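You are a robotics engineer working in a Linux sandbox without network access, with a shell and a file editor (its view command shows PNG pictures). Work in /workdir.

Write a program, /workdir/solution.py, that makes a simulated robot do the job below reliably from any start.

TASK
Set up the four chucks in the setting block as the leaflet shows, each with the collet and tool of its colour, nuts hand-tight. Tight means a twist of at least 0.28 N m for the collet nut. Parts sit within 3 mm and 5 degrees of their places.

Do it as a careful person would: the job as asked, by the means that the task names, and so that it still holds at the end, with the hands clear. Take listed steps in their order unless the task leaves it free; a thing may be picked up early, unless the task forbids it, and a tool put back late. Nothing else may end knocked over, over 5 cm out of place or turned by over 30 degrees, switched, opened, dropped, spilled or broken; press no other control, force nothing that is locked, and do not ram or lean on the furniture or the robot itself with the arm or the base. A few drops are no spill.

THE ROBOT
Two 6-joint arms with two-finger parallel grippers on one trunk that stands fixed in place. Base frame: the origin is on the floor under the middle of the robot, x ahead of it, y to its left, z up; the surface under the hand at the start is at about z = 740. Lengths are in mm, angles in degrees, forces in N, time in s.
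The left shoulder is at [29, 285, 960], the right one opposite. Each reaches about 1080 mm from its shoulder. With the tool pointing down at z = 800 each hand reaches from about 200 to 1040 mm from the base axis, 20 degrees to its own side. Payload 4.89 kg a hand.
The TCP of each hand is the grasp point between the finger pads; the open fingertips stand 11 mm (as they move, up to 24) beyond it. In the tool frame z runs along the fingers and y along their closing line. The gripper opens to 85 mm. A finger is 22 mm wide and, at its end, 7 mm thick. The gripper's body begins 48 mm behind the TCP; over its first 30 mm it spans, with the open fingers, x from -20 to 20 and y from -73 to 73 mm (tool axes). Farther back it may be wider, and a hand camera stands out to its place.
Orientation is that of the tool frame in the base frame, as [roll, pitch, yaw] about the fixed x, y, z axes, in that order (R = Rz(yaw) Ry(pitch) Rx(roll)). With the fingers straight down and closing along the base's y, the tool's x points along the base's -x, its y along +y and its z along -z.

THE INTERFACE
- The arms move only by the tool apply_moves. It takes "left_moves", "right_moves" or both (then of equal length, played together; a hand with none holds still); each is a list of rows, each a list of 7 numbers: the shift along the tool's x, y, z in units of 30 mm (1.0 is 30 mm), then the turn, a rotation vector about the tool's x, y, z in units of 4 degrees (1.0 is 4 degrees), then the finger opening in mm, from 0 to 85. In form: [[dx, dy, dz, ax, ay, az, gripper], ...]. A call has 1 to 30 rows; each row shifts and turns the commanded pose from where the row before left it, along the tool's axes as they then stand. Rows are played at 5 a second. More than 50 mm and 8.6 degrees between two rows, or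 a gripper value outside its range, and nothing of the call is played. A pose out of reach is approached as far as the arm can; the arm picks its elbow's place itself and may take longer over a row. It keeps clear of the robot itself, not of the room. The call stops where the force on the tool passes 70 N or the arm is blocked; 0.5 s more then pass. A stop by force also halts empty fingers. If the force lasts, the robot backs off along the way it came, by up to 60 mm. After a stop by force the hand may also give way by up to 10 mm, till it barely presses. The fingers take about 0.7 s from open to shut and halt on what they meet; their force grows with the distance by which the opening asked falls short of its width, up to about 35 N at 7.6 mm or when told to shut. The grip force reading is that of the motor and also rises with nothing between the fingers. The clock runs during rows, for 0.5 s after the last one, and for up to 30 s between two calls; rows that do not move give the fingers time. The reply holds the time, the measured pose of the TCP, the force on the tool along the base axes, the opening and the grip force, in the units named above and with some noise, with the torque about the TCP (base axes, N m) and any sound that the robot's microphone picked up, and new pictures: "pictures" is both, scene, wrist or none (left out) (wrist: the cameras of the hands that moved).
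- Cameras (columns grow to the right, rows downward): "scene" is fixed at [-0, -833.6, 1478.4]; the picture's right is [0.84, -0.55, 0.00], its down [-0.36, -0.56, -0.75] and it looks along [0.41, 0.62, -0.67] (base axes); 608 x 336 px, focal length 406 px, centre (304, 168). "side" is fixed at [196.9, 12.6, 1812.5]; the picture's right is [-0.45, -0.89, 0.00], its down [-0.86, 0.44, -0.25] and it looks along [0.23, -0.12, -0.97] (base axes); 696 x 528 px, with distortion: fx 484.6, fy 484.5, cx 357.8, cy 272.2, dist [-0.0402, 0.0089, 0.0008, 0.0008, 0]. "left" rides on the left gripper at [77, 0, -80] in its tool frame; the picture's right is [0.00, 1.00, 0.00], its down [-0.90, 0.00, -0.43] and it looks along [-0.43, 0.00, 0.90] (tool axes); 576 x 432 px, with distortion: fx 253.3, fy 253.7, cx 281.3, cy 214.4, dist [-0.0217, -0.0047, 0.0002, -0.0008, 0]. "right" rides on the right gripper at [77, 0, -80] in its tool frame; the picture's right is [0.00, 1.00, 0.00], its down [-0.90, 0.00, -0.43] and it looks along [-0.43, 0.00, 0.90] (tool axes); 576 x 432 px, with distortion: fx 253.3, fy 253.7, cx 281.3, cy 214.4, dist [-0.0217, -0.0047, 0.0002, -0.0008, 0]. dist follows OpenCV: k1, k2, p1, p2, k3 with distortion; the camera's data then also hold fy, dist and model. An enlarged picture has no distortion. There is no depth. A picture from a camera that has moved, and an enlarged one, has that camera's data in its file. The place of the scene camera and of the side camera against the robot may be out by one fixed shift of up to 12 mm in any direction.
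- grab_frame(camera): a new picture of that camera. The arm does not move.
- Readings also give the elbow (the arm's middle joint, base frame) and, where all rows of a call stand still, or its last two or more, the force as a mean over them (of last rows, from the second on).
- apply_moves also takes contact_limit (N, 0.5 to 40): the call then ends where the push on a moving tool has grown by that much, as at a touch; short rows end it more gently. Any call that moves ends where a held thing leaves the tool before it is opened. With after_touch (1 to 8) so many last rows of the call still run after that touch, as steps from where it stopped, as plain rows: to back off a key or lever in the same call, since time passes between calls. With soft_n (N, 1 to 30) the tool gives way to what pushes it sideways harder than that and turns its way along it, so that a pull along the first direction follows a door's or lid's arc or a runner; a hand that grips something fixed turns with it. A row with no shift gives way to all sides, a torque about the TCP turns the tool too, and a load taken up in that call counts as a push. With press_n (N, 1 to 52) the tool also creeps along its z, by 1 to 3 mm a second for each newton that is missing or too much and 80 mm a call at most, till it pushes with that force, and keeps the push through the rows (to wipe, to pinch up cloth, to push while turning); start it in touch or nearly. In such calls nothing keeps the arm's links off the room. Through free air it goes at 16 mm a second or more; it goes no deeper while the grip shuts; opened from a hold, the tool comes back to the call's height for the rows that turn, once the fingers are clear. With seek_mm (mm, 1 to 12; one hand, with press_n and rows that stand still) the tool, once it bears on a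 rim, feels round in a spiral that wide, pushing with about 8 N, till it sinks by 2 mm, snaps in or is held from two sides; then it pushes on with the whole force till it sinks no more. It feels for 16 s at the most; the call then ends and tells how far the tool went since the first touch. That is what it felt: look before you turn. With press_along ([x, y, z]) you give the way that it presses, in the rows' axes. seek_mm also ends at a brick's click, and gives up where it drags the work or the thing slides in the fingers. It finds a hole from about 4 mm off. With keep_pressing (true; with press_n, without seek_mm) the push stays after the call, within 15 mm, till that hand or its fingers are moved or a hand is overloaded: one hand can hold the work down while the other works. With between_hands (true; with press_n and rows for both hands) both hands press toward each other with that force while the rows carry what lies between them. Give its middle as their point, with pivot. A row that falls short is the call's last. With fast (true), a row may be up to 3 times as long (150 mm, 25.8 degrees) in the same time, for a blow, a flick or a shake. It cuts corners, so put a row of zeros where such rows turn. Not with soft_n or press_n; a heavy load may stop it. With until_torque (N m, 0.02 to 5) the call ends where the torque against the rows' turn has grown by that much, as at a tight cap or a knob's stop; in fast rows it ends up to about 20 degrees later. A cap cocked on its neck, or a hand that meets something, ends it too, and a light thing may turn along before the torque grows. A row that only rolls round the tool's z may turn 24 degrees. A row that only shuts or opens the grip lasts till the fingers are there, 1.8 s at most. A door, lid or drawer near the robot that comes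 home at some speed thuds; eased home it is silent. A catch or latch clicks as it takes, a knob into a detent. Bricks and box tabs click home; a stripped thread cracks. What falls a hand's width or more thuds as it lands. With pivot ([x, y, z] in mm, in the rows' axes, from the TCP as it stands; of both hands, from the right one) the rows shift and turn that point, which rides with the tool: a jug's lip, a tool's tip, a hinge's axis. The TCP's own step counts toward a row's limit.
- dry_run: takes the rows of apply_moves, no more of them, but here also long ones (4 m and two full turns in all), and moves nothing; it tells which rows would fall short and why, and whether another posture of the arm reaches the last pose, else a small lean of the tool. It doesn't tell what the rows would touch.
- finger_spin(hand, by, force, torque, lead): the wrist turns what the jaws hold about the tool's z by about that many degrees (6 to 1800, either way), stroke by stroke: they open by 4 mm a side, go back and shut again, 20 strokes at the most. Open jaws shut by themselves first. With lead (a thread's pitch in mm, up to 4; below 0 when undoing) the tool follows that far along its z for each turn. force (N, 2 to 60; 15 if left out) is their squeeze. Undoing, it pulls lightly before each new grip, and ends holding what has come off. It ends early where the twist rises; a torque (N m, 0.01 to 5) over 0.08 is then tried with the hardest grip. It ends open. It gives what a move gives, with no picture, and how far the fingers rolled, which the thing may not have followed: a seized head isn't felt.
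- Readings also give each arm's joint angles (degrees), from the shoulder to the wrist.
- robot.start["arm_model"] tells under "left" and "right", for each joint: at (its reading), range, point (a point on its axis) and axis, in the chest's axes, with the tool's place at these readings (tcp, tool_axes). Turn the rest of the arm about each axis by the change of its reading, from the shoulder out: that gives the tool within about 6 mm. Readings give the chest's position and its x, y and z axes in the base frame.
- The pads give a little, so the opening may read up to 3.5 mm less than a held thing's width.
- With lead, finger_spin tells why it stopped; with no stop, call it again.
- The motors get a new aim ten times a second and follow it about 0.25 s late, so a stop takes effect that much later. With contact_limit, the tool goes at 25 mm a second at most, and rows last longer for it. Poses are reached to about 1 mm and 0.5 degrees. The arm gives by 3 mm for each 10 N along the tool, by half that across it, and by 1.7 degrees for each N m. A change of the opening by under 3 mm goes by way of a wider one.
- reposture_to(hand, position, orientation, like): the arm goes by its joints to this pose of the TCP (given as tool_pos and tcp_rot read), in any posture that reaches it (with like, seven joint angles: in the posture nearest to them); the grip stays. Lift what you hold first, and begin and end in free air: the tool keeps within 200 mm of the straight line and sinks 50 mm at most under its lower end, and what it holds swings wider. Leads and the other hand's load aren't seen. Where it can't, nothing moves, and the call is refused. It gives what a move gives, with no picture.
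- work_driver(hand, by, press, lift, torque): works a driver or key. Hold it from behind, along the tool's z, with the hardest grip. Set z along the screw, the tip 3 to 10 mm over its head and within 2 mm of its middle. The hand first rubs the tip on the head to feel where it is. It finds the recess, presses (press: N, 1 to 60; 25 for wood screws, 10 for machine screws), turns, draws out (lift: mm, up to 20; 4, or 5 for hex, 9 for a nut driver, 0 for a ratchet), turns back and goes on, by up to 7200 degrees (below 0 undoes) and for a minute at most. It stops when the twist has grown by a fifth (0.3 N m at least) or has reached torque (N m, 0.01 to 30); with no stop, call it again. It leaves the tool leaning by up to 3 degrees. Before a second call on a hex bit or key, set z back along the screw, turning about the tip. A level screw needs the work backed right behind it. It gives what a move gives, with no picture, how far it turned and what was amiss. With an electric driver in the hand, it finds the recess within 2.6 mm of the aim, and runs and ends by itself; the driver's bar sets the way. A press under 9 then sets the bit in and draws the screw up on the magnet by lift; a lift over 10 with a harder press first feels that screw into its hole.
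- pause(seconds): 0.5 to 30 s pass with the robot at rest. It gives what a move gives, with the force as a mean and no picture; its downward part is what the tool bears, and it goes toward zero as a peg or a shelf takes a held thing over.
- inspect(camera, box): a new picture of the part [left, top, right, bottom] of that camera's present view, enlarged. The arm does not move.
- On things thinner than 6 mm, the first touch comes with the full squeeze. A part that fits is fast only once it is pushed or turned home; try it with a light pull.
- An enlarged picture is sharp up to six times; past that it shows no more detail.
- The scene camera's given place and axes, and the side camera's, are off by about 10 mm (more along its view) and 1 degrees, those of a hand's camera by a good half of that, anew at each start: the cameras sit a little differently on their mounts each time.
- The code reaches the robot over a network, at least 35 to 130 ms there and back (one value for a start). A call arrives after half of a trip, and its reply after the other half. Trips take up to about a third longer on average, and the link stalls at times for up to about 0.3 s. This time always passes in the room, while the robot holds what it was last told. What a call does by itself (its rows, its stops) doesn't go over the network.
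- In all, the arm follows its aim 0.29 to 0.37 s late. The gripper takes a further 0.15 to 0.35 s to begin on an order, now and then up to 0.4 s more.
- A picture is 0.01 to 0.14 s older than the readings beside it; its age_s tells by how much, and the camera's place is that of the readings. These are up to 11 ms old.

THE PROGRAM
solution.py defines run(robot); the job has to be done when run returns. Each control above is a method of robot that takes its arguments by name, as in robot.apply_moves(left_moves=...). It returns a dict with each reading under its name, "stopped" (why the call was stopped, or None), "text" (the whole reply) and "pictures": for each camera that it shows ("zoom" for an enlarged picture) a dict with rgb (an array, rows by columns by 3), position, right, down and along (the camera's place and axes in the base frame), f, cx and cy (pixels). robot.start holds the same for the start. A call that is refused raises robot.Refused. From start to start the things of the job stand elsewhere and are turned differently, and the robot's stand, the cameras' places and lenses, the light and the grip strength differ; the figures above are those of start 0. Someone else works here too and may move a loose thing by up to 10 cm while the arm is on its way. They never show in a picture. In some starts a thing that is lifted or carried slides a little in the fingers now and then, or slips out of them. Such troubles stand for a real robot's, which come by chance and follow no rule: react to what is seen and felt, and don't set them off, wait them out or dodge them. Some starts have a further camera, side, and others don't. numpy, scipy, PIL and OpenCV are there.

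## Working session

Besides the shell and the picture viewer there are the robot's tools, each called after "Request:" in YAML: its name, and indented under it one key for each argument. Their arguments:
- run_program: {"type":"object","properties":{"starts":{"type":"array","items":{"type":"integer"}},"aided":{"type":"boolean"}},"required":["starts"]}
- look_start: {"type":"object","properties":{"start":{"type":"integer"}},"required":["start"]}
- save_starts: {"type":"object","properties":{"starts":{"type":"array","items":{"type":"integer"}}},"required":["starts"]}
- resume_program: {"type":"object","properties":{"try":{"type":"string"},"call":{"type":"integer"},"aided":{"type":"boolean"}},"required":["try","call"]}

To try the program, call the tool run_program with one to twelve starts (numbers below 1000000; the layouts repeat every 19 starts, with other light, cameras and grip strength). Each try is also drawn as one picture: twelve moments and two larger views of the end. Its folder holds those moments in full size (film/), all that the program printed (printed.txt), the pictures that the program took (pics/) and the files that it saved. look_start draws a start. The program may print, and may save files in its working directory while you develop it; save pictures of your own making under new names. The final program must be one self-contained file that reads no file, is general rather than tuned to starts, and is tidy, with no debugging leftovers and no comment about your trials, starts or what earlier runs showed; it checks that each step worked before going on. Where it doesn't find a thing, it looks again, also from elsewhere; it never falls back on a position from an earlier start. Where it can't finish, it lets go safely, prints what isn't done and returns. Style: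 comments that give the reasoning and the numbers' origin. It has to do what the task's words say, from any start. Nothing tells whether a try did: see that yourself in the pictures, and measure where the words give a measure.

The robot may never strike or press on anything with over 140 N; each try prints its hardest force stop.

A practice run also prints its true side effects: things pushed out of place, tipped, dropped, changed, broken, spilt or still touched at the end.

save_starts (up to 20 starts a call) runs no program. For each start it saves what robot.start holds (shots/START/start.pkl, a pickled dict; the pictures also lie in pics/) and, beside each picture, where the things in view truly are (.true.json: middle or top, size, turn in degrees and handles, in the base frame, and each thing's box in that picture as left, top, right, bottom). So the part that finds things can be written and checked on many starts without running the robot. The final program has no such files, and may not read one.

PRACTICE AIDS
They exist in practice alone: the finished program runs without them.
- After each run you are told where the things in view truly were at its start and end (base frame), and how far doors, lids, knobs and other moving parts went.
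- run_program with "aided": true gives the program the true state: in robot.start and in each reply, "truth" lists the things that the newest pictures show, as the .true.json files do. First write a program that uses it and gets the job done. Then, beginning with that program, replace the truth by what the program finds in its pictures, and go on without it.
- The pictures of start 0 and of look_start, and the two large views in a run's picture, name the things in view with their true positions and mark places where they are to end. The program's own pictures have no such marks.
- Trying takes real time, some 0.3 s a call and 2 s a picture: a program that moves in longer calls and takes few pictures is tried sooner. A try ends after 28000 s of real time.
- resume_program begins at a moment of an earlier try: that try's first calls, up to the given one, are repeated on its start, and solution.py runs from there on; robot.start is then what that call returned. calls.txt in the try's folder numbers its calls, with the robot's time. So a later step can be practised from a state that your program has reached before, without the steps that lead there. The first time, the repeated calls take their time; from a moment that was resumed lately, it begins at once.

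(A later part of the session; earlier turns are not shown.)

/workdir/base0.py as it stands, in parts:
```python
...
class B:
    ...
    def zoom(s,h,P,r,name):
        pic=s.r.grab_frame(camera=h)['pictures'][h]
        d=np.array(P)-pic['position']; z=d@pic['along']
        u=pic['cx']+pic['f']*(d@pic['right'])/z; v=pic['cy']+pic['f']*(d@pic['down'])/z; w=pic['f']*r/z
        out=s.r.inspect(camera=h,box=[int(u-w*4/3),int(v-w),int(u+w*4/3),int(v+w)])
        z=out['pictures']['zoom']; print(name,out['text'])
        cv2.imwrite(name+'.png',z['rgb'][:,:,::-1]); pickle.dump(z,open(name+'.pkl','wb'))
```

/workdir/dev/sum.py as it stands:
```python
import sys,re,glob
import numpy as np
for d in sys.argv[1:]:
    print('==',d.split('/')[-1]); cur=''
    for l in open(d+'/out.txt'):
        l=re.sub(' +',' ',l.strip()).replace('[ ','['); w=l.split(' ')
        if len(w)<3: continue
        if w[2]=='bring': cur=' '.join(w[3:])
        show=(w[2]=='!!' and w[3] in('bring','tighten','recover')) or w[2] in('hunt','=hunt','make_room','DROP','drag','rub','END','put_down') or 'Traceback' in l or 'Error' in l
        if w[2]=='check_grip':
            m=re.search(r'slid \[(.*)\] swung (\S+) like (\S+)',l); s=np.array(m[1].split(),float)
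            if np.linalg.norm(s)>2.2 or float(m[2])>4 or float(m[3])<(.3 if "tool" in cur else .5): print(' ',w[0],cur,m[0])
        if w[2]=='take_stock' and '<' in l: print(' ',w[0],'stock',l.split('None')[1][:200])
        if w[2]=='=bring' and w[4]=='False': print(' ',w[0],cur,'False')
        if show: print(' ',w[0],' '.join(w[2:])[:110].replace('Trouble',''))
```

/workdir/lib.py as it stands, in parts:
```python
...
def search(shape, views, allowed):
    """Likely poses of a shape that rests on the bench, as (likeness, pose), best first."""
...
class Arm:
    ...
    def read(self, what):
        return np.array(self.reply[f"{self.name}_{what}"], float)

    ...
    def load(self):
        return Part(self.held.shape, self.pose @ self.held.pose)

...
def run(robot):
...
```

```bash
cd /workdir && ls runs/026_start301 && ls runs/026_start301/pics | wc -l && ls runs/026_start301/pics | head -20 && head -c 1500 runs/026_start301/calls.txt && cat dev/logs.py && cat dev/pics.py && cat dev/rec.py
```

```text
calls.txt
film
film.png
pics
printed.txt
solution.py
2274
000_left.json
000_left.png
000_right.json
000_right.png
000_scene.json
000_scene.png
000_side.json
000_side.png
006_right.json
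006_right.png
009_right.json
009_right.png
013_zoom.json
013_zoom.png
014_zoom.json
014_zoom.png
017_zoom.json
017_zoom.png
018_zoom.json
018_zoom.png
1 0.1 s dry_run
2 4.0 s apply_moves
3 4.2 s dry_run
4 6.5 s apply_moves
5 6.6 s grab_frame
6 7.1 s dry_run
7 9.0 s apply_moves
8 9.1 s grab_frame
9 9.6 s dry_run
10 11.9 s apply_moves
11 12.1 s inspect
12 12.2 s inspect
13 12.3 s dry_run
14 14.6 s apply_moves
15 14.8 s inspect
16 14.9 s inspect
17 15.0 s dry_run
18 17.3 s apply_moves
19 17.5 s inspect
20 17.6 s inspect
21 17.7 s dry_run
22 20.4 s apply_moves
23 20.6 s inspect
24 20.7 s inspect
25 20.8 s dry_run
26 23.6 s apply_moves
27 23.7 s inspect
28 23.8 s inspect
29 23.9 s dry_run
30 27.5 s apply_moves
31 27.6 s inspect
32 27.7 s inspect
33 27.8 s dry_run
34 30.2 s apply_moves
35 30.3 s inspect
36 30.4 s inspect
37 30.6 s dry_run
38 32.9 s apply_moves
39 33.0 s inspect
40 33.1 s inspect
41 33.3 s dry_run
42 35.2 s apply_moves
43 35.3 s inspect
44 35.4 s dry_run
45 38.2 s apply_moves
46 38.3 s inspect
47 38.4 s dry_run
48 41.1 s apply_moves
49 41.3 s inspect
50 41.4 s dry_run
51 43.3 s apply_moves
52 43.4 s inspect
53 43.6 s dry_run
54 45.9 s apply_moves
55 46.0 s inspect
56 46.1 s dry_run
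57 48.9 s apply_moves
58 49.0 s inspect
59 49.1 s dry_run
60 51.9 s apply_moves
61 52.0 s inspect
62 52.1 s dry_run
63 57.2 s apply_moves
64 57.4 s inspect
65 57.5 s inspect
66 57.6 s dry_run
67 59.9 s apply_moves
68 60.1 s inspect
69 60.2 s inspect
70 60.3 s dry_run
71 62.6 s apply_moves
72 62.8 s inspect
73 62.9 s inspect
74 63.0 s dry_run
75 65.8 s apply_moves
76 65.9 s inspect
77 66.0 s inspect
78 66.2 s dry_run
79 68.9 s apply_moveimport pickle,glob,cv2,numpy as np,json
np.set_printoptions(precision=2,suppress=True,linewidth=190)
def folder(r): return glob.glob('/workdir/runs/%03d_*'%r)[0] if isinstance(r,int) else r
def load(r):
    f=open(folder(r)+'/log.pkl','rb');L=[]
    while True:
        try:L.append(pickle.load(f))
        except EOFError:break
    return L
import sys; sys.path.insert(0,'/workdir')
import lib
class Rb:
    Refused=Exception
class Run:
    """Rebuilds the arms and every hand-camera View of a recorded run."""
    def __init__(s,r):
        s.dir=folder(r); s.L=load(r); s.robot=Rb(); s.robot.start=s.L[0][3]
        s.arms={h:lib.Arm(s.robot,h) for h in('left','right')}
        s.shots={}; s.notes=[]; last=s.robot.start; s.replies={}
        for n,name,kw,o in s.L:
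            if name=='note': s.notes.append((n,kw,o)); continue
            if 'left_tool_pos' in o: last=o
            s.replies[n]=last
            if name in('grab_frame','inspect') and kw['camera'] in s.arms:
                c=list(o['pictures'])[0]; s.shots[n]=(kw['camera'],c,o['pictures'][c],last)
        fs=[f for f in glob.glob(s.dir+'/pics/*.png') if not f.split('/')[-1].startswith('000_')]
        fs.sort(key=lambda f:int(f.split('/')[-1].split('_')[0])); fs=fs[max(0,len(fs)-len(s.shots)):]
        if len(fs)!=len(s.shots): print('pictures',len(fs),'shots',len(s.shots))
        s.files=dict(zip(s.shots,fs))
    def bgr(s,n): return cv2.imread(s.files[n])
    def view(s,n):
        h,c,p,rep=s.shots[n]; a=s.arms[h]; a.reply=rep
        b=s.bgr(n); v=lib.View(dict(p,rgb=b[:,:,::-1]),a); v.bgr=b; v.n=n
        return v
    def tagged(s,tag): return [(n,d) for n,t,d in s.notes if t==tag]
    def views(s,tag): return [s.view(n) for n,d in s.tagged(tag)]
def calibrated(d):
    r=Run(d); pose,c=pickle.load(open('/workdir/cal006.pkl','rb'))[d]
    for h,(m,b) in c.items(): r.arms[h].mount,r.arms[h].bias=m,b
    r.block=lib.Block(pose); r.sv=r.views('survey')
    G=lib.level_grid(pose.p-[260,450,0],pose.p+[0,450,0],15,740).reshape(-1,3)
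    for a in r.arms.values(): a.wood=lib.wood_hue([v for v in r.sv if v.arm is a],G)
    r.truth=list({str(dd['truth']['centre']):dd['truth'] for n,dd in r.tagged('part')}.values())
    return r
def matim(v):
    m=lib.materials(v)[...,:6]
    return np.clip(m[...,:5]@np.array([(-200,-200,55),(-200,55,55),(-200,30,-200),(55,-200,-200),(-200,-200,-200.)])+m[...,5:]*200+(1-m[...,5:])*[90,130,160],0,255).astype('u1')
def draw(v,items,s=1.5,im=None):
    if im is None: im=cv2.resize((255*(np.clip(v.rgb[...,::-1],0,255)/255.)**.7).astype('u1'),None,fx=s,fy=s,interpolation=cv2.INTER_CUBIC)
    for pose,ol in items:
        P=pose.outward(ol(pose.inward(v.eye.p)).points);P=P[v.sees(P)]
        for u in (v.project(P)+.5)*s-.5: cv2.circle(im,tuple(np.round(u).astype(int).tolist()),1 if s*v.f>900 else 0,(255,0,255),-1)
    return im
def shape_of(name):
    if 'nut' in name: return lib.NUT
    k=[c in name.split('-')[0] for c in lib.COLOURS].index(True)
    return (lib.CHUCKS if 'chuck' in name else lib.COLLETS if 'collet' in name else lib.TOOLS)[k]
SH={s.name:s for s in lib.CHUCKS+lib.COLLETS+lib.TOOLS+[lib.NUT]}
def job_at(d,call,terrain=True):
    """The Job as it stood after the last stock-taking up to this call."""
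    r=Run('/workdir/runs/'+d); j=lib.Job(r.robot); j.arms=[r.arms['right'],r.arms['left']]
    n,st=[x for x in r.tagged('state') if x[0]<=call][-1]
    j.block=lib.Block(lib.Pose(*st['block']))
    for h,(p,R,b,w) in st['arms'].items(): a=r.arms[h]; a.mount,a.bias,a.wood=lib.Pose(p,R),b,w
    P=lambda x:lib.Part(SH[x[0]],lib.Pose(*x[1:]))
    j.loose=[P(x) for x in st['loose']]; j.stacks=[[P(x) for x in s] for s in st['stacks']]
    j.sv=[r.view(k) for k in [x for x in r.tagged('stock') if x[0]<=call][-1][1]['views']]
    if terrain: j.terrain=lib.Terrain(j.block,j.sv,j.loose+j.fitted)
    return r,j
def ortho(j,s=1):
    t=j.terrain; G=lib.level_grid(t.low,t.low+np.r_[t.height.shape,0]*t.STEP,2./s,740); im=np.zeros(G.shape,'u1'); best=np.full(G.shape[:2],1e9)
    for v in j.sv:
        px=v.project(G); ok=lib.sample(v.open_mask(),px,cv2.BORDER_CONSTANT)>.9; d=np.where(ok,lib.norm((G-v.eye.p)[...,:2]),1e9); m=d<best; best[m]=d[m]; im[m]=lib.sample(v.bgr,px)[m]
    h=cv2.resize(t.height.astype('f4'),im.shape[1::-1],interpolation=cv2.INTER_NEAREST); c=cv2.applyColorMap((255*np.sqrt(h/280)).astype('u1'),cv2.COLORMAP_TURBO); c[h==0]=im[h==0]//2
    return np.hstack([im[::-1,::-1],c[::-1,::-1]])
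import sys; sys.path.insert(0,'/workdir/dev')
from logs import *
# usage: pics.py run n1 n2 ... [run2 n...]  -> v/p.png
ims=[];W=420;g=.7;cols=3
for a in sys.argv[1:]:
    if a.startswith('w='): W=int(a[2:]); continue
    if a.startswith('g='): g=float(a[2:]); continue
    if a.startswith('c='): cols=int(a[2:]); continue
    if 'start' in a: r=Run('/workdir/runs/'+a); continue
    n=int(a); n=max(k for k in r.files if k<=n)
    im=cv2.resize((255*(r.bgr(n)/255.)**g).astype('u1'),(W,W*3//4),interpolation=cv2.INTER_AREA)
    cv2.putText(im,str(n),(4,16),0,.55,(0,255,255),2); ims.append(im)
while len(ims)%cols: ims.append(0*ims[0])
cv2.imwrite('/workdir/v/p.png',np.vstack([np.hstack(ims[i:i+cols]) for i in range(0,len(ims),cols)]))


# ---- development recorder (not part of the final program)
import pickle as _pk, time as _time
class Recorder:
    def __init__(s, robot):
        s._r = robot; s.Refused = robot.Refused; s.start = robot.start; s.n = 0
        s._f = open('log.pkl', 'wb'); s._put('start', {}, robot.start); s.t0 = _time.time()
    def _put(s, name, kw, out):
        o = {k: v for k, v in out.items() if k != 'pictures'}
        o['pictures'] = {c: {k: v for k, v in p.items() if k != 'rgb'} for c, p in out.get('pictures', {}).items()}
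        o['wall'] = _time.time(); o['cpu'] = _time.process_time()
        _pk.dump((s.n, name, kw, o), s._f); s._f.flush()
    def note(s, tag, **data):
        _pk.dump((s.n, 'note', tag, data), s._f); s._f.flush()
    def __getattr__(s, name):
        def call(**kw):
            out = getattr(s._r, name)(**kw); s.n += 1; s._put(name, kw, out)
            return out
        return call
```

View /workdir/runs/026_start301/film.png

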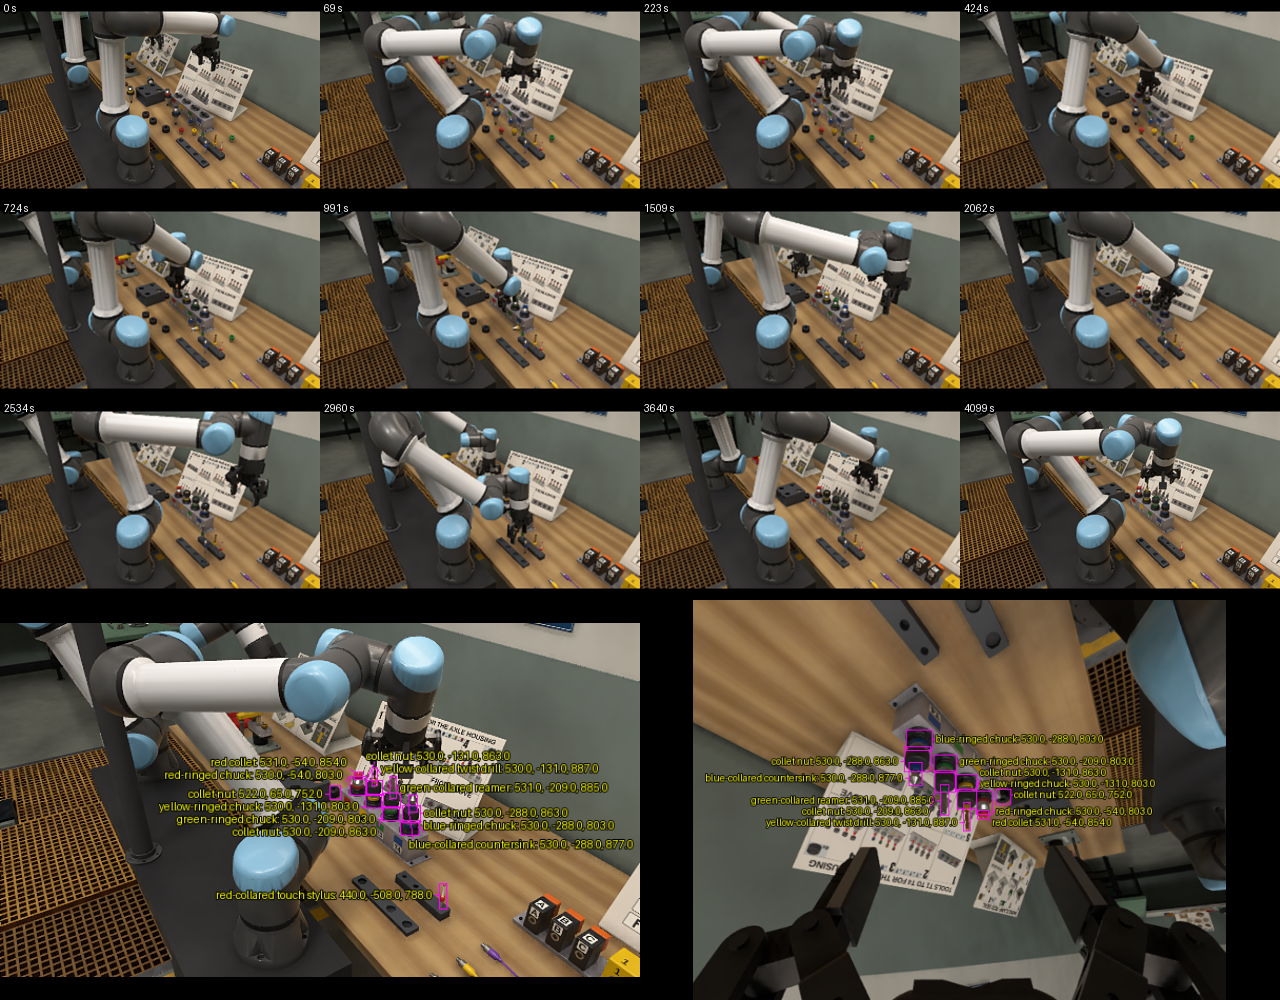

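```bash
cd /workdir && cat runs/026_start301/pics/013_zoom.json; echo; cat runs/026_start301/pics/006_right.json; echo; cat > /tmp/f.py <<'E'
import glob,json,numpy as np,sys
d=sys.argv[1]; P=np.array(eval(sys.argv[2]),float)
fs=sorted(glob.glob(d+'/pics/*zoom.json'),key=lambda f:int(f.split('/')[-1].split('_')[0]))
for f in fs:
    j=json.load(open(f)); q=np.array([j['right'],j['down'],j['along']])@(P-j['position'])
    u=q[:2]/q[2]*j['f']+[j['cx'],j['cy']]
    if q[2]>0 and abs(u[0]-288)<120 and abs(u[1]-216)<100 and j['f']>450: print(f.split('/')[-1],np.round(j['position']),np.round(j['along'],2),round(j['f']),u.round(),round(q[2]))
E
python3 /tmp/f.py runs/026_start301 522,65,752
```

```text
{"position": [320.9, -249.6, 1138.8], "right": [0.0017, 1.0, 0.0016], "down": [0.9608, -0.0022, 0.277], "along": [0.277, 0.0011, -0.9608], "f": 410.9, "cx": 468.5, "cy": 354.3, "age_s": 0.031}
{"position": [551.5, -102.2, 1286.8], "right": [0.0015, 1.0, 0.0004], "down": [0.9381, -0.0016, 0.3461], "along": [0.3461, -0.0002, -0.9381], "f": 253.3, "cx": 281.3, "cy": 214.4, "fy": 253.7, "dist": [-0.0217, -0.0047, 0.0002, -0.0008, 0], "model": "radial", "age_s": 0.019}
1093_zoom.json [446.  63. 925.] [ 0.43  0.01 -0.9 ] 1164 [310. 203.] 189
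1204_zoom.json [479. 182. 967.] [ 0.17 -0.47 -0.86] 1374 [307. 206.] 248
1207_zoom.json [397.  64. 968.] [ 0.5   0.   -0.87] 1387 [309. 205.] 249
1210_zoom.json [479. -53. 968.] [ 0.17  0.47 -0.87] 1387 [306. 206.] 249
1215_zoom.json [445.  65. 925.] [ 0.43 -0.01 -0.9 ] 1174 [310. 202.] 189
2434_zoom.json [476. 180. 966.] [ 0.17 -0.47 -0.87] 1374 [309. 203.] 247
2437_zoom.json [397.  64. 967.] [ 0.5  -0.   -0.87] 1387 [308. 208.] 249
2441_zoom.json [479. -53. 967.] [ 0.17  0.47 -0.87] 1387 [303. 210.] 249
2446_zoom.json [445.  65. 921.] [ 0.44 -0.01 -0.9 ] 1146 [310. 201.] 186
```

```bash
cd /workdir && cat > /tmp/g.py <<'E'
import cv2,numpy as np,sys
d=sys.argv[1]; ims=[]
for n in sys.argv[2:]:
    im=cv2.resize((255*(cv2.imread(f'{d}/pics/{int(n):03d}_zoom.png')/255.)**.7).astype('u1'),(420,315),interpolation=cv2.INTER_AREA); cv2.putText(im,n,(4,16),0,.55,(0,255,255),2); ims.append(im)
while len(ims)%3: ims.append(0*ims[0])
cv2.imwrite('v/p.png',np.vstack([np.hstack(ims[i:i+3]) for i in range(0,len(ims),3)]))
E
python3 /tmp/g.py runs/026_start301 1093 1204 1207 1210 1215 2446; cat runs/026_start301/printed.txt | head -5
```

```text
T1: the red collet slipped out of the fingers
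T2: the yellow collet slipped out of the fingers
T2: the fingers did not close on the yellow collet
T1: the nut is no longer where it was
T1: the nut is no longer where it was
```

View /workdir/v/p.png

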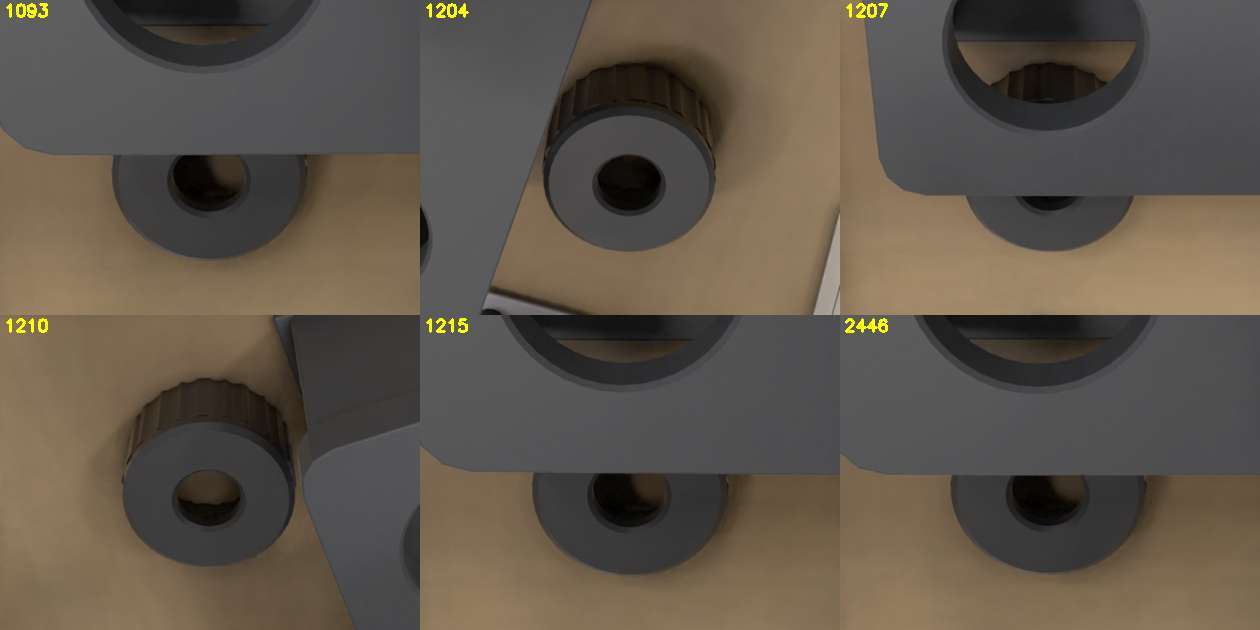

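```bash
cd /workdir && cat dev/ed.py dev/tr.sh dev/trace.py; python3 dev/sum.py runs/025_start285 runs/025_start289 runs/025_start287 runs/024_start282 | cut -c1-150
```

```text
import glob
def _find(text):
    hits=[(p,open(p).read()) for p in sorted(glob.glob('/workdir/src/*.py'))]; hits=[h for h in hits if text in h[1]]
    if len(hits)==1 and hits[0][1].count(text)==1: return hits[0]
    print('!! NOT APPLIED',[(p,s.count(text)) for p,s in hits],repr(text[:80])); return None,None
def sub(old, new):
    p,s=_find(old)
    if p: open(p,'w').write(s.replace(old,new))
def between(first, upto, new):
    """replace from `first` up to (not including) `upto` (None: end of file)"""
    p,s=_find(first)
    if p:
        i=s.index(first); j=s.find(upto,i+1) if upto else len(s)
        if j<0: return print('!! NO END',repr(upto))
        open(p,'w').write(s[:i]+new+s[j:])
#!/bin/bash
awk -v a=$2 -v b=$3 '$1>=a && $1<=b' /workdir/runs/$1/out.txt | sed -E 's/  +/ /g; s/\[ /[/g; s/^ ?([0-9]+) [0-9]+ /\1 /; s/hand would fall short://' | grep -v "^[0-9]* =" | cut -c1-${4:-150}

# ---- development tracing (not part of the final program)
import os, traceback
cv2.setNumThreads(1)
np.set_printoptions(precision=1, suppress=True, linewidth=200)
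_out = open('out.txt', 'w'); _R = [None]; _J = [None]; _depth = [0]
def _fmt(x):
    if isinstance(x, Pose):
        if x.axis[2] < -0.02 : l, y = lean_and_yaw(x.R); return '%s l%.0f@%.0f y%.0f' % (x.p, norm(l), bearing(-x.axis), y)
        return '%s t%.1f@%.0f' % (x.p, angle(x.axis, Z), bearing(x.axis))
    if isinstance(x, Part): return '<%s %s>' % (x.shape.name, _fmt(x.pose))
    if isinstance(x, (Shape, Arm)): return x.name
    if isinstance(x, Plan): return 'Plan(%s %s o%d)' % (x.arm.name, _fmt(x.take), x.opening)
    if isinstance(x, (list, tuple)): return '[%d]' % len(x) if len(x) > 3 else '(' + ', '.join(map(_fmt, x)) + ')'
    if isinstance(x, (float, np.floating)): return '%.2f' % x
    if isinstance(x, (Cell, Planner, View, Boxes)) or callable(x): return ''
    return str(x)[:70]
def _say(*a):
    r = _R[0]; t = max([a_.reply['t'] for a_ in _J[0].arms]) if _J[0] else 0
    print('%4d %4.0f %s' % (r.n, t, ' ' * _depth[0]), *a, file=_out, flush=True)
def _wrap(owner, name, after=None, before=True):
    f = getattr(owner, name) if owner else globals()[name]
    def g(*a, **k):
        head = name + ' ' + ' '.join(_fmt(x) for x in list(a) + list(k.values()))
        if before: _say(head)
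        _depth[0] += 1; c = _time.process_time()
        try: r = f(*a, **k)
        except Exception as e:
            _say('!!', name, repr(e)); raise
        finally: _depth[0] -= 1
        c = _time.process_time() - c
        extra = after(r, *a, **k) if after else ''
        if r is not None or extra or not before: _say('=' + name if before else head, '->', _fmt(r), extra or '', 'cpu%.0f' % c if c > 2 else '')
        return r
    if owner: setattr(owner, name, g)
    else: globals()[name] = g
def _state(job):
    P = lambda p: (p.shape.name, p.pose.p, p.pose.R)
    if job.block: _R[0].note('state', block=(job.block.pose.p, job.block.pose.R), arms={a.name: (a.mount.p, a.mount.R, a.bias, a.wood) for a in job.arms},
               loose=[P(p) for p in job.loose], stacks=[[P(p) for p in s] for s in job.stacks])
def _stock(r, job, views):
    _R[0].note('stock', views=[v.n for v in views]); _state(job)
    return '%d: ' % len(job.loose) + ' '.join(_fmt(p) for p in job.loose if p.pose.axis[2] < .99 or abs(p.pose.p[2] - 741.5) > 3.5)
def _fit(r, outline, place, spread, views, *a):
    owner = getattr(outline, '__self__', None)
    _R[0].note('fit', shape=getattr(owner, 'name', 'block'), views=[v.n for v in views], p=r[0].p, R=r[0].R, share=r[1]); return getattr(owner, 'name', 'block')
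_vi = View.__init__
def _view_init(s, *a): _vi(s, *a); s.n = _R[0].n
View.__init__ = _view_init
_ji = Job.__init__
def _job_init(s, *a): _ji(s, *a); _J[0] = s
Job.__init__ = _job_init
_fe = fit_edges; _quiet = [0]
def fit_edges(*a):
    r = _fe(*a)
    if not _quiet[0]: _say('fit', _fit(r, *a), _fmt(r))
    return r
def _hush(f):
    def g(*a):
        _quiet[0] += 1
        try: return f(*a)
        finally: _quiet[0] -= 1
    return g
search = _hush(search); orient = _hush(orient); Job.check_grip = _hush(Job.check_grip)
_wrap(None, 'orient', None, False)
def _grip(r, j, a, views):
    _R[0].note('fit', shape=a.held.shape.name, views=[v.n for v in views], p=a.load.pose.p, R=a.load.pose.R, share=0)
    was = _was[0]; d = a.held.handle - was.handle
    return 'slid %s swung %.1f like %.2f' % (d, angle(was.pose.axis, a.held.pose.axis), likeness(a.held.shape, a.load.pose, views))
_was = [None]; _cg = Job.check_grip
def _check(j, a, v): _was[0] = copy(a.held); return _cg(j, a, v)
Job.check_grip = _check; _wrap(Job, 'check_grip', _grip, False)
for _n in 'find_block survey examine park take put_down make_room drag rub reach_down drop_over_keys start_nut tighten hunt recover bring'.split(): _wrap(Job, _n)
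_wrap(Job, 'take_stock', _stock, False); _wrap(Planner, 'plans', None, False); _wrap(Job, 'hover', lambda r, j, a, k: _fmt(a.pose), False)
_wrap(Job, 'sight', lambda r, j, a, k: _fmt(a.load), False); _wrap(Job, 'height_over_seat', None, False); _wrap(Job, 'stroke', None, False)
_wrap(Arm, 'feel_to', lambda r, a, *x, **k: _fmt(a.load.pose if a.held else a.pose), False)
_wrap(None, 'calibrate', lambda r, b, v: _fmt(b.pose) + str([((MOUNT.inverse() @ a.mount).p, a.bias) for a in _J[0].arms]), False)
_ob = Arm.objection
def _objection(a, p):
    r = _ob(a, p)
    if r: _say('objection', a.name, _fmt(p[-1]), r[:200].replace('\n', ' '))
    return r
Arm.objection = _objection
_run = run
_at = Job.attempt
def _attempt(j, *a):
    if _time.time() - _R[0].t0 > LIMIT: raise Trouble('dev time limit')
    return _at(j, *a)
Job.attempt = _attempt; LIMIT = 7000; Job.TRIES = 9
def run(robot):
    _R[0] = Recorder(robot)
    try: _run(_R[0])
    except Exception:
        _say(traceback.format_exc()); raise
    finally: _say('END cpu %.0f wall %.0f' % (_time.process_time(), _time.time() - _R[0].t0))
== 025_start285
  114 stock  16: <green collet [337.5 -153.2 750.3] t84.3@177> <blue chuck [423. -130.3 745. ] t74.9@-144> <green chuck [515. -92.1 744.5] t74.7@170> 
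  127 DROP <red chuck [580. -105.3 836.3] t0.2@150> 15 17
  129 !! bring ('dev drop of red chuck')
  230 stock  15: <blue chuck [423. -130.2 745.1] t74.8@-144> <green collet [337.2 -153.5 750.1] t84.4@177> <green chuck [515. -92.3 744.2] t74.8@170> 
  240 !! bring ('dev put-down')
  240 put_down right
  319 stock  15: <green collet [337.6 -153.4 750.2] t84.8@177> <blue chuck [422.9 -130.3 744.7] t74.6@-144> <green chuck [515. -92.3 744.7] t74.8@170>
  363 2 green chuck 0 slid [0.2 0.1 -1. ] swung 16.8 like 0.75
  423 3 blue chuck 0 slid [0.7 0.2 -1.4] swung 15.6 like 0.76
  550 0 nut 0 slid [-0.2 0.2 -0.4] swung 0.3 like 0.44
  648 !! bring ('the fingers did not close on the nut')
  902 DROP <blue tool [516.9 -350.5 890.6] t0.1@180> 2 10
  904 !! bring ('dev drop of blue tool')
  978 stock  1: <blue tool [513. -355.1 744.8] t83.7@166> cpu2
  1139 END cpu 127 wall 2232
== 025_start289
  114 stock  16: <blue chuck [319.5 22.5 744.1] t74.6@-63> cpu20
  163 !! bring ('dev put-down')
  163 put_down right
  242 stock  15: <blue chuck [319.4 22.5 743.9] t74.4@-63> cpu15
  292 DROP <green chuck [545.1 -6.9 872.7] t0.1@-95> 3 19
  294 !! bring ('dev drop of green chuck')
  368 stock  14: <blue chuck [319.3 22.5 744.1] t74.7@-62> <green chuck [602.2 47.1 751.1] t80.9@-166> cpu14
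  377 make_room <green chuck [599.1 48.1 743.9] t74.9@-164> [24]
  377 drag <green chuck [599.1 48.1 743.9] t74.9@-164>
  391 2 green chuck 0 False
  464 stock  14: <blue chuck [319.3 22.4 743.6] t74.1@-62> <green chuck [658.4 106.6 749.2] t80.3@-163> cpu14
  486 3 blue chuck 0 slid [0.5 0.2 -0.6] swung 17.6 like 0.91
  539 2 green chuck 1 slid [-6.8 0.2 5. ] swung 31.7 like 0.87
  543 2 green chuck 1 slid [3.3 -0.1 -5.3] swung 0.3 like 0.65
  577 !! bring ('the fingers did not close on the red collet')
  1002 DROP <green tool [529.3 -207.9 895.9] t0.3@53> 11 14
  1004 !! bring ('dev drop of green tool')
  1235 END cpu 148 wall 2333
== 025_start287
  114 hunt blue chuck [32] ((0.40, <blue chuck [505.5 -111.2 777.3] l79@4 y-177>), (0.33, <blue chuck [418.2 -118.4 
  123 =hunt -> True cpu15
  123 stock  16: <green chuck [476.1 128.5 743.3] t74.5@-99> <blue chuck [494.2 -106.1 744.1] t71.7@-171> cpu34
  230 make_room <green chuck [476.1 129.3 744.3] t74.8@-99> [24]
  241 put_down right
  245 2 green chuck 0 False
  318 stock  14: <green chuck [476. 128.3 743.3] t73.8@-99> <blue chuck [493.4 -106.6 744.1] t71.6@-171> cpu14
  336 !! bring ('something is in the way of the green chuck')
  409 stock  14: <green chuck [472.5 134. 745.3] t76.7@-94> <blue chuck [505.1 -111.2 770.6] l84@4 y-177> cpu14
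  429 DROP <blue chuck [528.5 -187.2 835.1] t0.2@15> 11 15
  431 !! bring ('dev drop of blue chuck')
  505 stock  14: <green chuck [472.8 132.5 743.3] t74.2@-95> <blue chuck [623. 56.5 744.2] t75.9@-76> cpu13
  514 make_room <blue chuck [622.7 56.8 744.2] t76.2@-76> [24]
  514 drag <blue chuck [622.7 56.8 744.2] t76.2@-76>
  514 rub <blue chuck [622.7 56.8 744.2] t76.2@-76>
  523 3 blue chuck 0 False
  596 stock  14: <green chuck [472.9 132.2 742.8] t74.1@-95> <blue chuck [617.8 56.3 744.4] t74.7@-85> cpu14
  618 2 green chuck 1 slid [-1.9 0.3 1.4] swung 4.0 like 0.85
  623 2 green chuck 1 slid [0.7 -0.1 0.9] swung 41.7 like 0.74
  674 3 blue chuck 1 slid [-4.5 -0. 1.2] swung 30.4 like 0.71
  1049 DROP <green tool [440.8 -145.1 788.6] t0.4@147> 3 13
  1051 !! bring ('dev drop of green tool')
  1125 stock  2: <green tool [485.2 -125.2 745.1] t84.5@-90> cpu3
  1134 !! bring ('dev put-down')
  1134 put_down right
  1211 stock  2: <green tool [486.4 -218. 748.7] l87@-90 y90> cpu3
  1246 make_room <green tool [479.6 -218.2 749. ] l88@-95 y170> [24]
  1246 drag <green tool [479.6 -218.2 749. ] l88@-95 y170>
  1246 rub <green tool [479.6 -218.2 749. ] l88@-95 y170>
  1254 2 green tool 0 False
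  1327 stock  1: <green tool [488.1 -124.8 749.3] t90.4@-101> cpu2
  1336 make_room <green tool [476.6 -218. 747.2] t90.0@86> [24]
  1336 rub <green tool [476.6 -218. 747.2] t90.0@86>
  1345 2 green tool 1 False
  1418 stock  1: <green tool [461.9 -216.7 750. ] l87@-101 y79> cpu2
  1427 make_room <green tool [468.1 -217.5 747.4] t90.1@86> [24]
  1427 drag <green tool [468.1 -217.5 747.4] t90.1@86>
  1427 rub <green tool [468.1 -217.5 747.4] t90.1@86>
  1435 2 green tool 1 False
  1508 stock  1: <green tool [455.3 -215.7 751. ] l85@-91 y89> cpu2
  1517 make_room <green tool [452.6 -216.2 746.8] t89.9@86> [24]
  1517 drag <green tool [452.6 -216.2 746.8] t89.9@86>
  1528 2 green tool 2 False
  1601 stock  1: <green tool [406.5 -145.6 747.9] t90.3@80> cpu3
  1761 END cpu 231 wall 3390
== 024_start282
  114 stock  16: <green chuck [502. 210.1 743. ] t74.5@71> cpu18
  317 2 green chuck 0 slid [4.3 0.1 0.3] swung 37.9 like 0.80
  613 !! bring ('the nut is no longer where it was')
  974 END cpu 76 wall 2151
```

```bash
cd /workdir && dev/tr.sh 025_start285 636 650; echo; dev/tr.sh 025_start289 566 580; echo; dev/tr.sh 024_start282 605 616; grep -n "bring 0 nut\|bring . nut\|fit nut" runs/024_start282/out.txt | cut -c1-140 | head -40; grep -l "no longer where" runs/0[12]*/out.txt runs/02[36]*/printed.txt | while read f; do echo $f $(grep -c "no longer where" $f); done
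```

```text
639 fit yellow chuck ([579.9 -180.5 745.9] t0.0@0, 0.50)
639 fit yellow chuck ([580.6 -181.3 746. ] t0.0@0, 0.76)
639 fit nut ([579.9 -181.1 852.5] t0.5@141, 0.92)
639 fit nut ([579.9 -181. 852.5] t0.4@143, 0.91)
639 height_over_seat right 1 nut -> -3.44 
639 bring 2 nut 0
639 plans -> [6] 
642 fit nut ([490.8 -272. 740.2] t0.1@-177, 0.99)
642 take <nut [490.8 -272. 740.2] t0.1@-177> Plan(right [490.8 -272. 765.6] l0@-177 y30 o56)
642 reach_down <nut [490.8 -272. 740.2] t0.1@-177> Plan(right [490.8 -272. 765.6] l0@-177 y30 o56)
644 feel_to right 767.60 5 -> False [492.5 -272.1 768.3] l0@-105 y30 
646 feel_to right 765.60 4 1.50 -> False [490.2 -271.6 765.2] l0@-60 y30 
648 !! take Trouble('the fingers did not close on the nut')
648 !! bring Trouble('the fingers did not close on the nut')
649 recover 2 nut

569 fit green chuck ([529.4 -209.3 746.3] t0.4@152, 0.72)
569 fit green chuck ([529.5 -209.3 746.3] t0.5@152, 0.72)
569 height_over_seat right 2 green chuck -> 0.71 
569 bring 0 red collet 0
569 plans -> [6] 
572 fit red collet ([419.3 -326.9 740.9] t0.1@-139, 0.98)
572 take <red collet [419.3 -326.9 740.9] t0.1@-139> Plan(right [419.2 -326.9 787.9] l0@-139 y-60 o40)
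572 reach_down <red collet [419.3 -326.9 740.9] t0.1@-139> Plan(right [419.2 -326.9 787.9] l0@-139 y-60 o40)
574 feel_to right 789.94 5 -> False [419.5 -326.7 789.3] l0@-34 y-60 
575 feel_to right 787.94 4 1.50 -> False [419.7 -326.6 788.2] l0@-34 y-60 
577 !! take Trouble('the fingers did not close on the red collet')
577 !! bring Trouble('the fingers did not close on the red collet')
578 recover 0 red collet

605 stroke right 180 20 0.25 1.12 -> False 
610 fit green chuck ([529.9 -209.1 745.6] t0.0@0, 0.63)
610 fit green chuck ([529.9 -209.4 745.6] t0.0@0, 0.77)
610 fit nut ([530.3 -208.7 852.5] t0.4@-158, 0.85)
610 fit nut ([530.3 -208.6 852.5] t0.4@-156, 0.85)
610 height_over_seat right 2 nut -> -3.45 
610 bring 3 nut 0
610 plans -> [6] 
613 fit nut ([308.3 -46.2 739.6] t0.1@-100, 0.00)
613 !! bring Trouble('the nut is no longer where it was')
613 recover 3 nut
199: 451  653   fit nut ([522.1  65.3 738.9] t0.0@172, 0.44)
215: 473  682    fit nut ([530.2 -52.6 855.3] t0.5@-139, 0.93)
216: 473  682    fit nut ([530.2 -52.6 855.4] t0.5@-141, 0.93)
227: 502  740    fit nut ([530.2 -52.7 852.9] t0.2@137, 0.97)
228: 502  740    fit nut ([530.2 -52.7 852.9] t0.2@137, 0.97)
233: 505  745   fit nut ([ 335.4 -215.8  740.2] t0.1@-111, 0.83)
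248: 529  774    fit nut ([ 530.2 -130.6  855.5] t0.3@-130, 0.92)
249: 529  774    fit nut ([ 530.2 -130.6  855.5] t0.3@-125, 0.93)
260: 558  828    fit nut ([ 530.3 -130.8  852.4] t0.4@135, 0.91)
261: 558  828    fit nut ([ 530.3 -130.7  852.5] t0.3@144, 0.92)
266: 561  833   fit nut ([ 313.3 -119.3  740.2] t0.1@176, 0.96)
281: 581  858    fit nut ([ 530.1 -208.8  855.5] t0.2@30, 0.85)
282: 581  858    fit nut ([ 530.  -208.8  855.5] t0.1@19, 0.89)
293: 610  913    fit nut ([ 530.3 -208.7  852.5] t0.4@-158, 0.85)
294: 610  913    fit nut ([ 530.3 -208.6  852.5] t0.4@-156, 0.85)
299: 613  918   fit nut ([308.3 -46.2 739.6] t0.1@-100, 0.00)
304: 617  922    fit nut ([ 530.4 -286.7  856.4] t0.1@105, 0.09)
305: 617  922    fit nut ([ 530.  -286.9  857.2] t0.2@-30, 0.11)
311: 688  996   fit nut ([356.7 -63.8 740.1] t0.1@-154, 0.97)
326: 709 1024    fit nut ([ 530.1 -286.8  855.3] t0.5@127, 0.94)
327: 709 1024    fit nut ([ 530.1 -286.8  855.3] t0.4@126, 0.93)
338: 737 1078    fit nut ([ 530.1 -286.8  852.3] t0.2@122, 0.94)
339: 737 1078    fit nut ([ 530.1 -286.8  852.3] t0.2@141, 0.94)
427: 873 1283    fit nut ([530.2 -52.7 850.2] t0.4@-152, 0.97)
428: 873 1283    fit nut ([530.2 -52.7 850.2] t0.4@-152, 0.98)
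440: 910 1353    fit nut ([ 530.3 -130.7  850.1] t0.3@-128, 0.99)
441: 910 1353    fit nut ([ 530.2 -130.7  850.2] t0.3@-128, 0.99)
452: 943 1415    fit nut ([ 530.1 -208.7  850.3] t0.2@169, 0.83)
453: 943 1415    fit nut ([ 530.  -208.7  850.3] t0.1@171, 0.83)
464: 972 1470    fit nut ([ 530.1 -286.7  850. ] t0.0@177, 0.97)
465: 972 1470    fit nut ([ 530.1 -286.7  850. ] t0.1@178, 0.96)
runs/013_start200/out.txt 4
runs/013_start208/out.txt 1
runs/014_start209/out.txt 1
runs/014_start211/out.txt 1
runs/015_start229/out.txt 1
runs/015_start234/out.txt 1
runs/019_start252/out.txt 1
runs/020_start0/out.txt 1
runs/022_start260/out.txt 1
runs/022_start265/out.txt 7
runs/022_start268/out.txt 1
runs/024_start282/out.txt 1
runs/025_start298/out.txt 1
runs/025_start300/out.txt 1
runs/023_start276/printed.txt 1
runs/023_start278/printed.txt 1
runs/023_start282/printed.txt 1
runs/026_start301/printed.txt 4
runs/026_start302/printed.txt 1
```

```bash
cd /workdir && cat > /tmp/h.py <<'E'
import glob,re
for f in sorted(glob.glob('runs/0[12]*/out.txt')):
    L=open(f).read().split('\n'); run=f.split('/')[1]
    if int(run[:3])<13: continue
    st=int(re.search(r'start(\d+)',run).group(1))
    for i,l in enumerate(L[:-1]):
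        m=re.search(r'fit (.*?) \((.*), ([0-9.]+)\)$',l)
        if m and (re.search(r' take <| reach_down <',L[i+1]) or 'no longer' in L[i+1]) and float(m.group(3))<0.58:
            print(run,'L%d'%(st%19),re.sub(' +',' ',l), 'FAIL' if 'no longer' in L[i+1] else '')
E
python3 /tmp/h.py; grep -n "fit nut" runs/025_start285/out.txt | awk '$2>650 && $2<740' | cut -c1-100 | head -4;  grep -n "fit red collet" runs/025_start289/out.txt | cut -c1-100 | head -5
```

```text
013_start200 L10  667 1067 fit blue tool ([ 237.1 -310.6 741.6] t0.1@89, 0.30) FAIL
013_start200 L10  748 1164 fit blue tool ([ 237.6 -310.7 740.4] t0.1@88, 0.25) FAIL
013_start200 L10  829 1268 fit blue tool ([ 237.2 -310.8 740.8] t0.1@47, 0.25) FAIL
013_start200 L10  910 1376 fit blue tool ([ 237.5 -310.7 741.1] t0.1@80, 0.25) FAIL
013_start208 L18  435 715 fit nut ([569.3 -14.4 740.3] t0.1@127, 0.00) FAIL
014_start209 L0  321 463 fit blue collet ([ 337.3 -295.3 740.4] t0.2@155, 0.00) FAIL
014_start211 L2  299 419 fit red collet ([ 288.8 -217.3 741.4] t0.1@84, 0.00) FAIL
015_start229 L1  510 738 fit blue collet ([ 403.2 -219.9 740.7] t0.1@-2, 0.00) FAIL
015_start234 L6 1614 1965 fit nut ([ 584.3 -101.3 861.4] t0.0@-71, 0.18) FAIL
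019_start252 L5  500 671 fit red collet ([ 317.4 -273. 741.2] t0.1@-98, 0.00) FAIL
020_start0 L0  160 186 fit yellow tool ([ 390.1 -337.8 745.6] t90.0@60, 0.00) FAIL
022_start260 L13  938 1230 fit blue collet ([ 264.8 -323. 740.9] t0.1@-100, 0.00) FAIL
022_start265 L18  257 304 fit red chuck ([633. 127.1 744.4] t74.9@-158, 0.46) FAIL
022_start265 L18 3106 3794 fit yellow tool ([674.8 6.4 779.3] l46@-121 y129, 0.30) FAIL
022_start265 L18 3264 3987 fit yellow tool ([674.5 6.9 779.8] l46@-121 y129, 0.42) FAIL
022_start268 L2 1468 1795 fit nut ([ 365.9 -119.7 740. ] t0.1@-140, 0.00) FAIL
024_start282 L16  613 918 fit nut ([308.3 -46.2 739.6] t0.1@-100, 0.00) FAIL
025_start298 L13  536 700 fit blue collet ([ 265. -325.2 741. ] t0.1@120, 0.00) FAIL
025_start300 L15  546 680 fit red collet ([ 240.1 -641.7 741. ] t0.1@-117, 0.00) FAIL
279: 654  911    fit nut ([ 579.5 -259.3  851.9] t0.2@-169, 0.09)
280: 654  911    fit nut ([ 579.4 -258.9  854.8] t0.2@-125, 0.11)
286: 725  982   fit nut ([ 443.3 -229.2  739.9] t0.0@-103, 0.99)
177: 572  720   fit red collet ([ 419.3 -326.9  740.9] t0.1@-139, 0.98)
185: 582  734    fit red collet ([529.7 -53.5 838.7] t0.5@70, 0.04)
186: 582  734    fit red collet ([529.5 -53.5 840.1] t0.2@128, 0.15)
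192: 653  806   fit red collet ([ 416.2 -228.2  740.7] t0.1@17, 0.98)
205: 672  832    fit red collet ([529.8 -53.3 836.3] t0.3@-44, 1.00)
```

```bash
cd /workdir && sed -n 196,214p runs/024_start282/out.txt | cut -c1-170; python3 dev/pics.py 024_start282 451 c=1 w=420
```

```text
 446  646  =bring -> True  
 446  646  bring  0 nut 0
 446  646   plans  -> (Plan(left [522.4  64.8 764.3] l0@150 y0 o56), Plan(right [522.4  64.8 764.3] l0@150 y0 o56))  
 451  653   fit nut ([522.1  65.3 738.9] t0.0@172, 0.44)
 451  653   take  <nut [522.1  65.3 738.9] t0.0@172> Plan(left [522.1  65.3 764.3] l0@172 y0 o56)
 451  653    reach_down  <nut [522.1  65.3 738.9] t0.0@172> Plan(left [522.1  65.3 764.3] l0@172 y0 o56)
 453  658     feel_to left 786.76 5 -> False [523.1  63.7 786.3] l0@-135 y0 
 455  661     feel_to left 766.33 5 -> False [522.1  65.8 767.1] l0@-135 y0 
 456  662     feel_to left 764.33 4 1.50 -> False [522.3  65.6 763.8] l0@-153 y0 
 460  668   hover  left 0 -> None [530.4 -56.2 915.8] l0@-165 y-30 
 462  668    fit red chuck ([530.1 -51.7 746. ] t0.0@0, 0.81)
 462  668    check_grip  left (, ) -> None slid [ 0.1  0.1 -0.8] swung 0.2 like 0.65 
 462  668    fit red chuck ([530.3 -52.5 745.8] t0.0@0, 0.78)
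 462  668   sight  left 0 -> [530.3 -52.5 855.8] <nut [530.2 -55.9 891.8] t0.3@-122> 
 464  672   feel_to left 887.32 4 -> False [531.4 -51.1 862.3] t0.4@-122 
 466  675   feel_to left 880.82 4 2 -> False [529.9 -51.6 857.6] t0.3@-122 
 467  676   feel_to left 877.82 4 3 -> False [529.9 -52.3 855.9] t0.3@-122 
 473  682    fit red chuck ([530.5 -52.4 745.9] t0.0@0, 0.65)
 473  682    fit red chuck ([530.1 -51.8 746.1] t0.0@0, 0.78)
```

View /workdir/v/p.png

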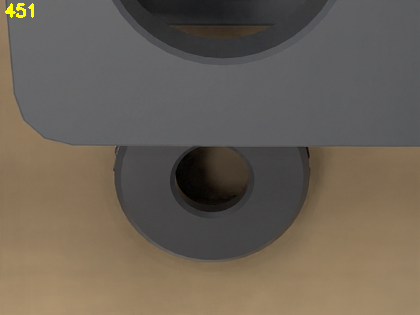

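```bash
cd /workdir && sed -i "s/ take <| reach_down </ take +<| reach_down +</" /tmp/h.py && python3 /tmp/h.py | grep -v "0.00)" | cut -c1-130
```

```text
013_start200 L10  667 1067 fit blue tool ([ 237.1 -310.6 741.6] t0.1@89, 0.30) FAIL
013_start200 L10  748 1164 fit blue tool ([ 237.6 -310.7 740.4] t0.1@88, 0.25) FAIL
013_start200 L10  829 1268 fit blue tool ([ 237.2 -310.8 740.8] t0.1@47, 0.25) FAIL
013_start200 L10  910 1376 fit blue tool ([ 237.5 -310.7 741.1] t0.1@80, 0.25) FAIL
015_start234 L6 1614 1965 fit nut ([ 584.3 -101.3 861.4] t0.0@-71, 0.18) FAIL
022_start265 L18  257 304 fit red chuck ([633. 127.1 744.4] t74.9@-158, 0.46) FAIL
022_start265 L18 3106 3794 fit yellow tool ([674.8 6.4 779.3] l46@-121 y129, 0.30) FAIL
022_start265 L18 3264 3987 fit yellow tool ([674.5 6.9 779.8] l46@-121 y129, 0.42) FAIL
024_start282 L16  451 653 fit nut ([522.1 65.3 738.9] t0.0@172, 0.44) 
```

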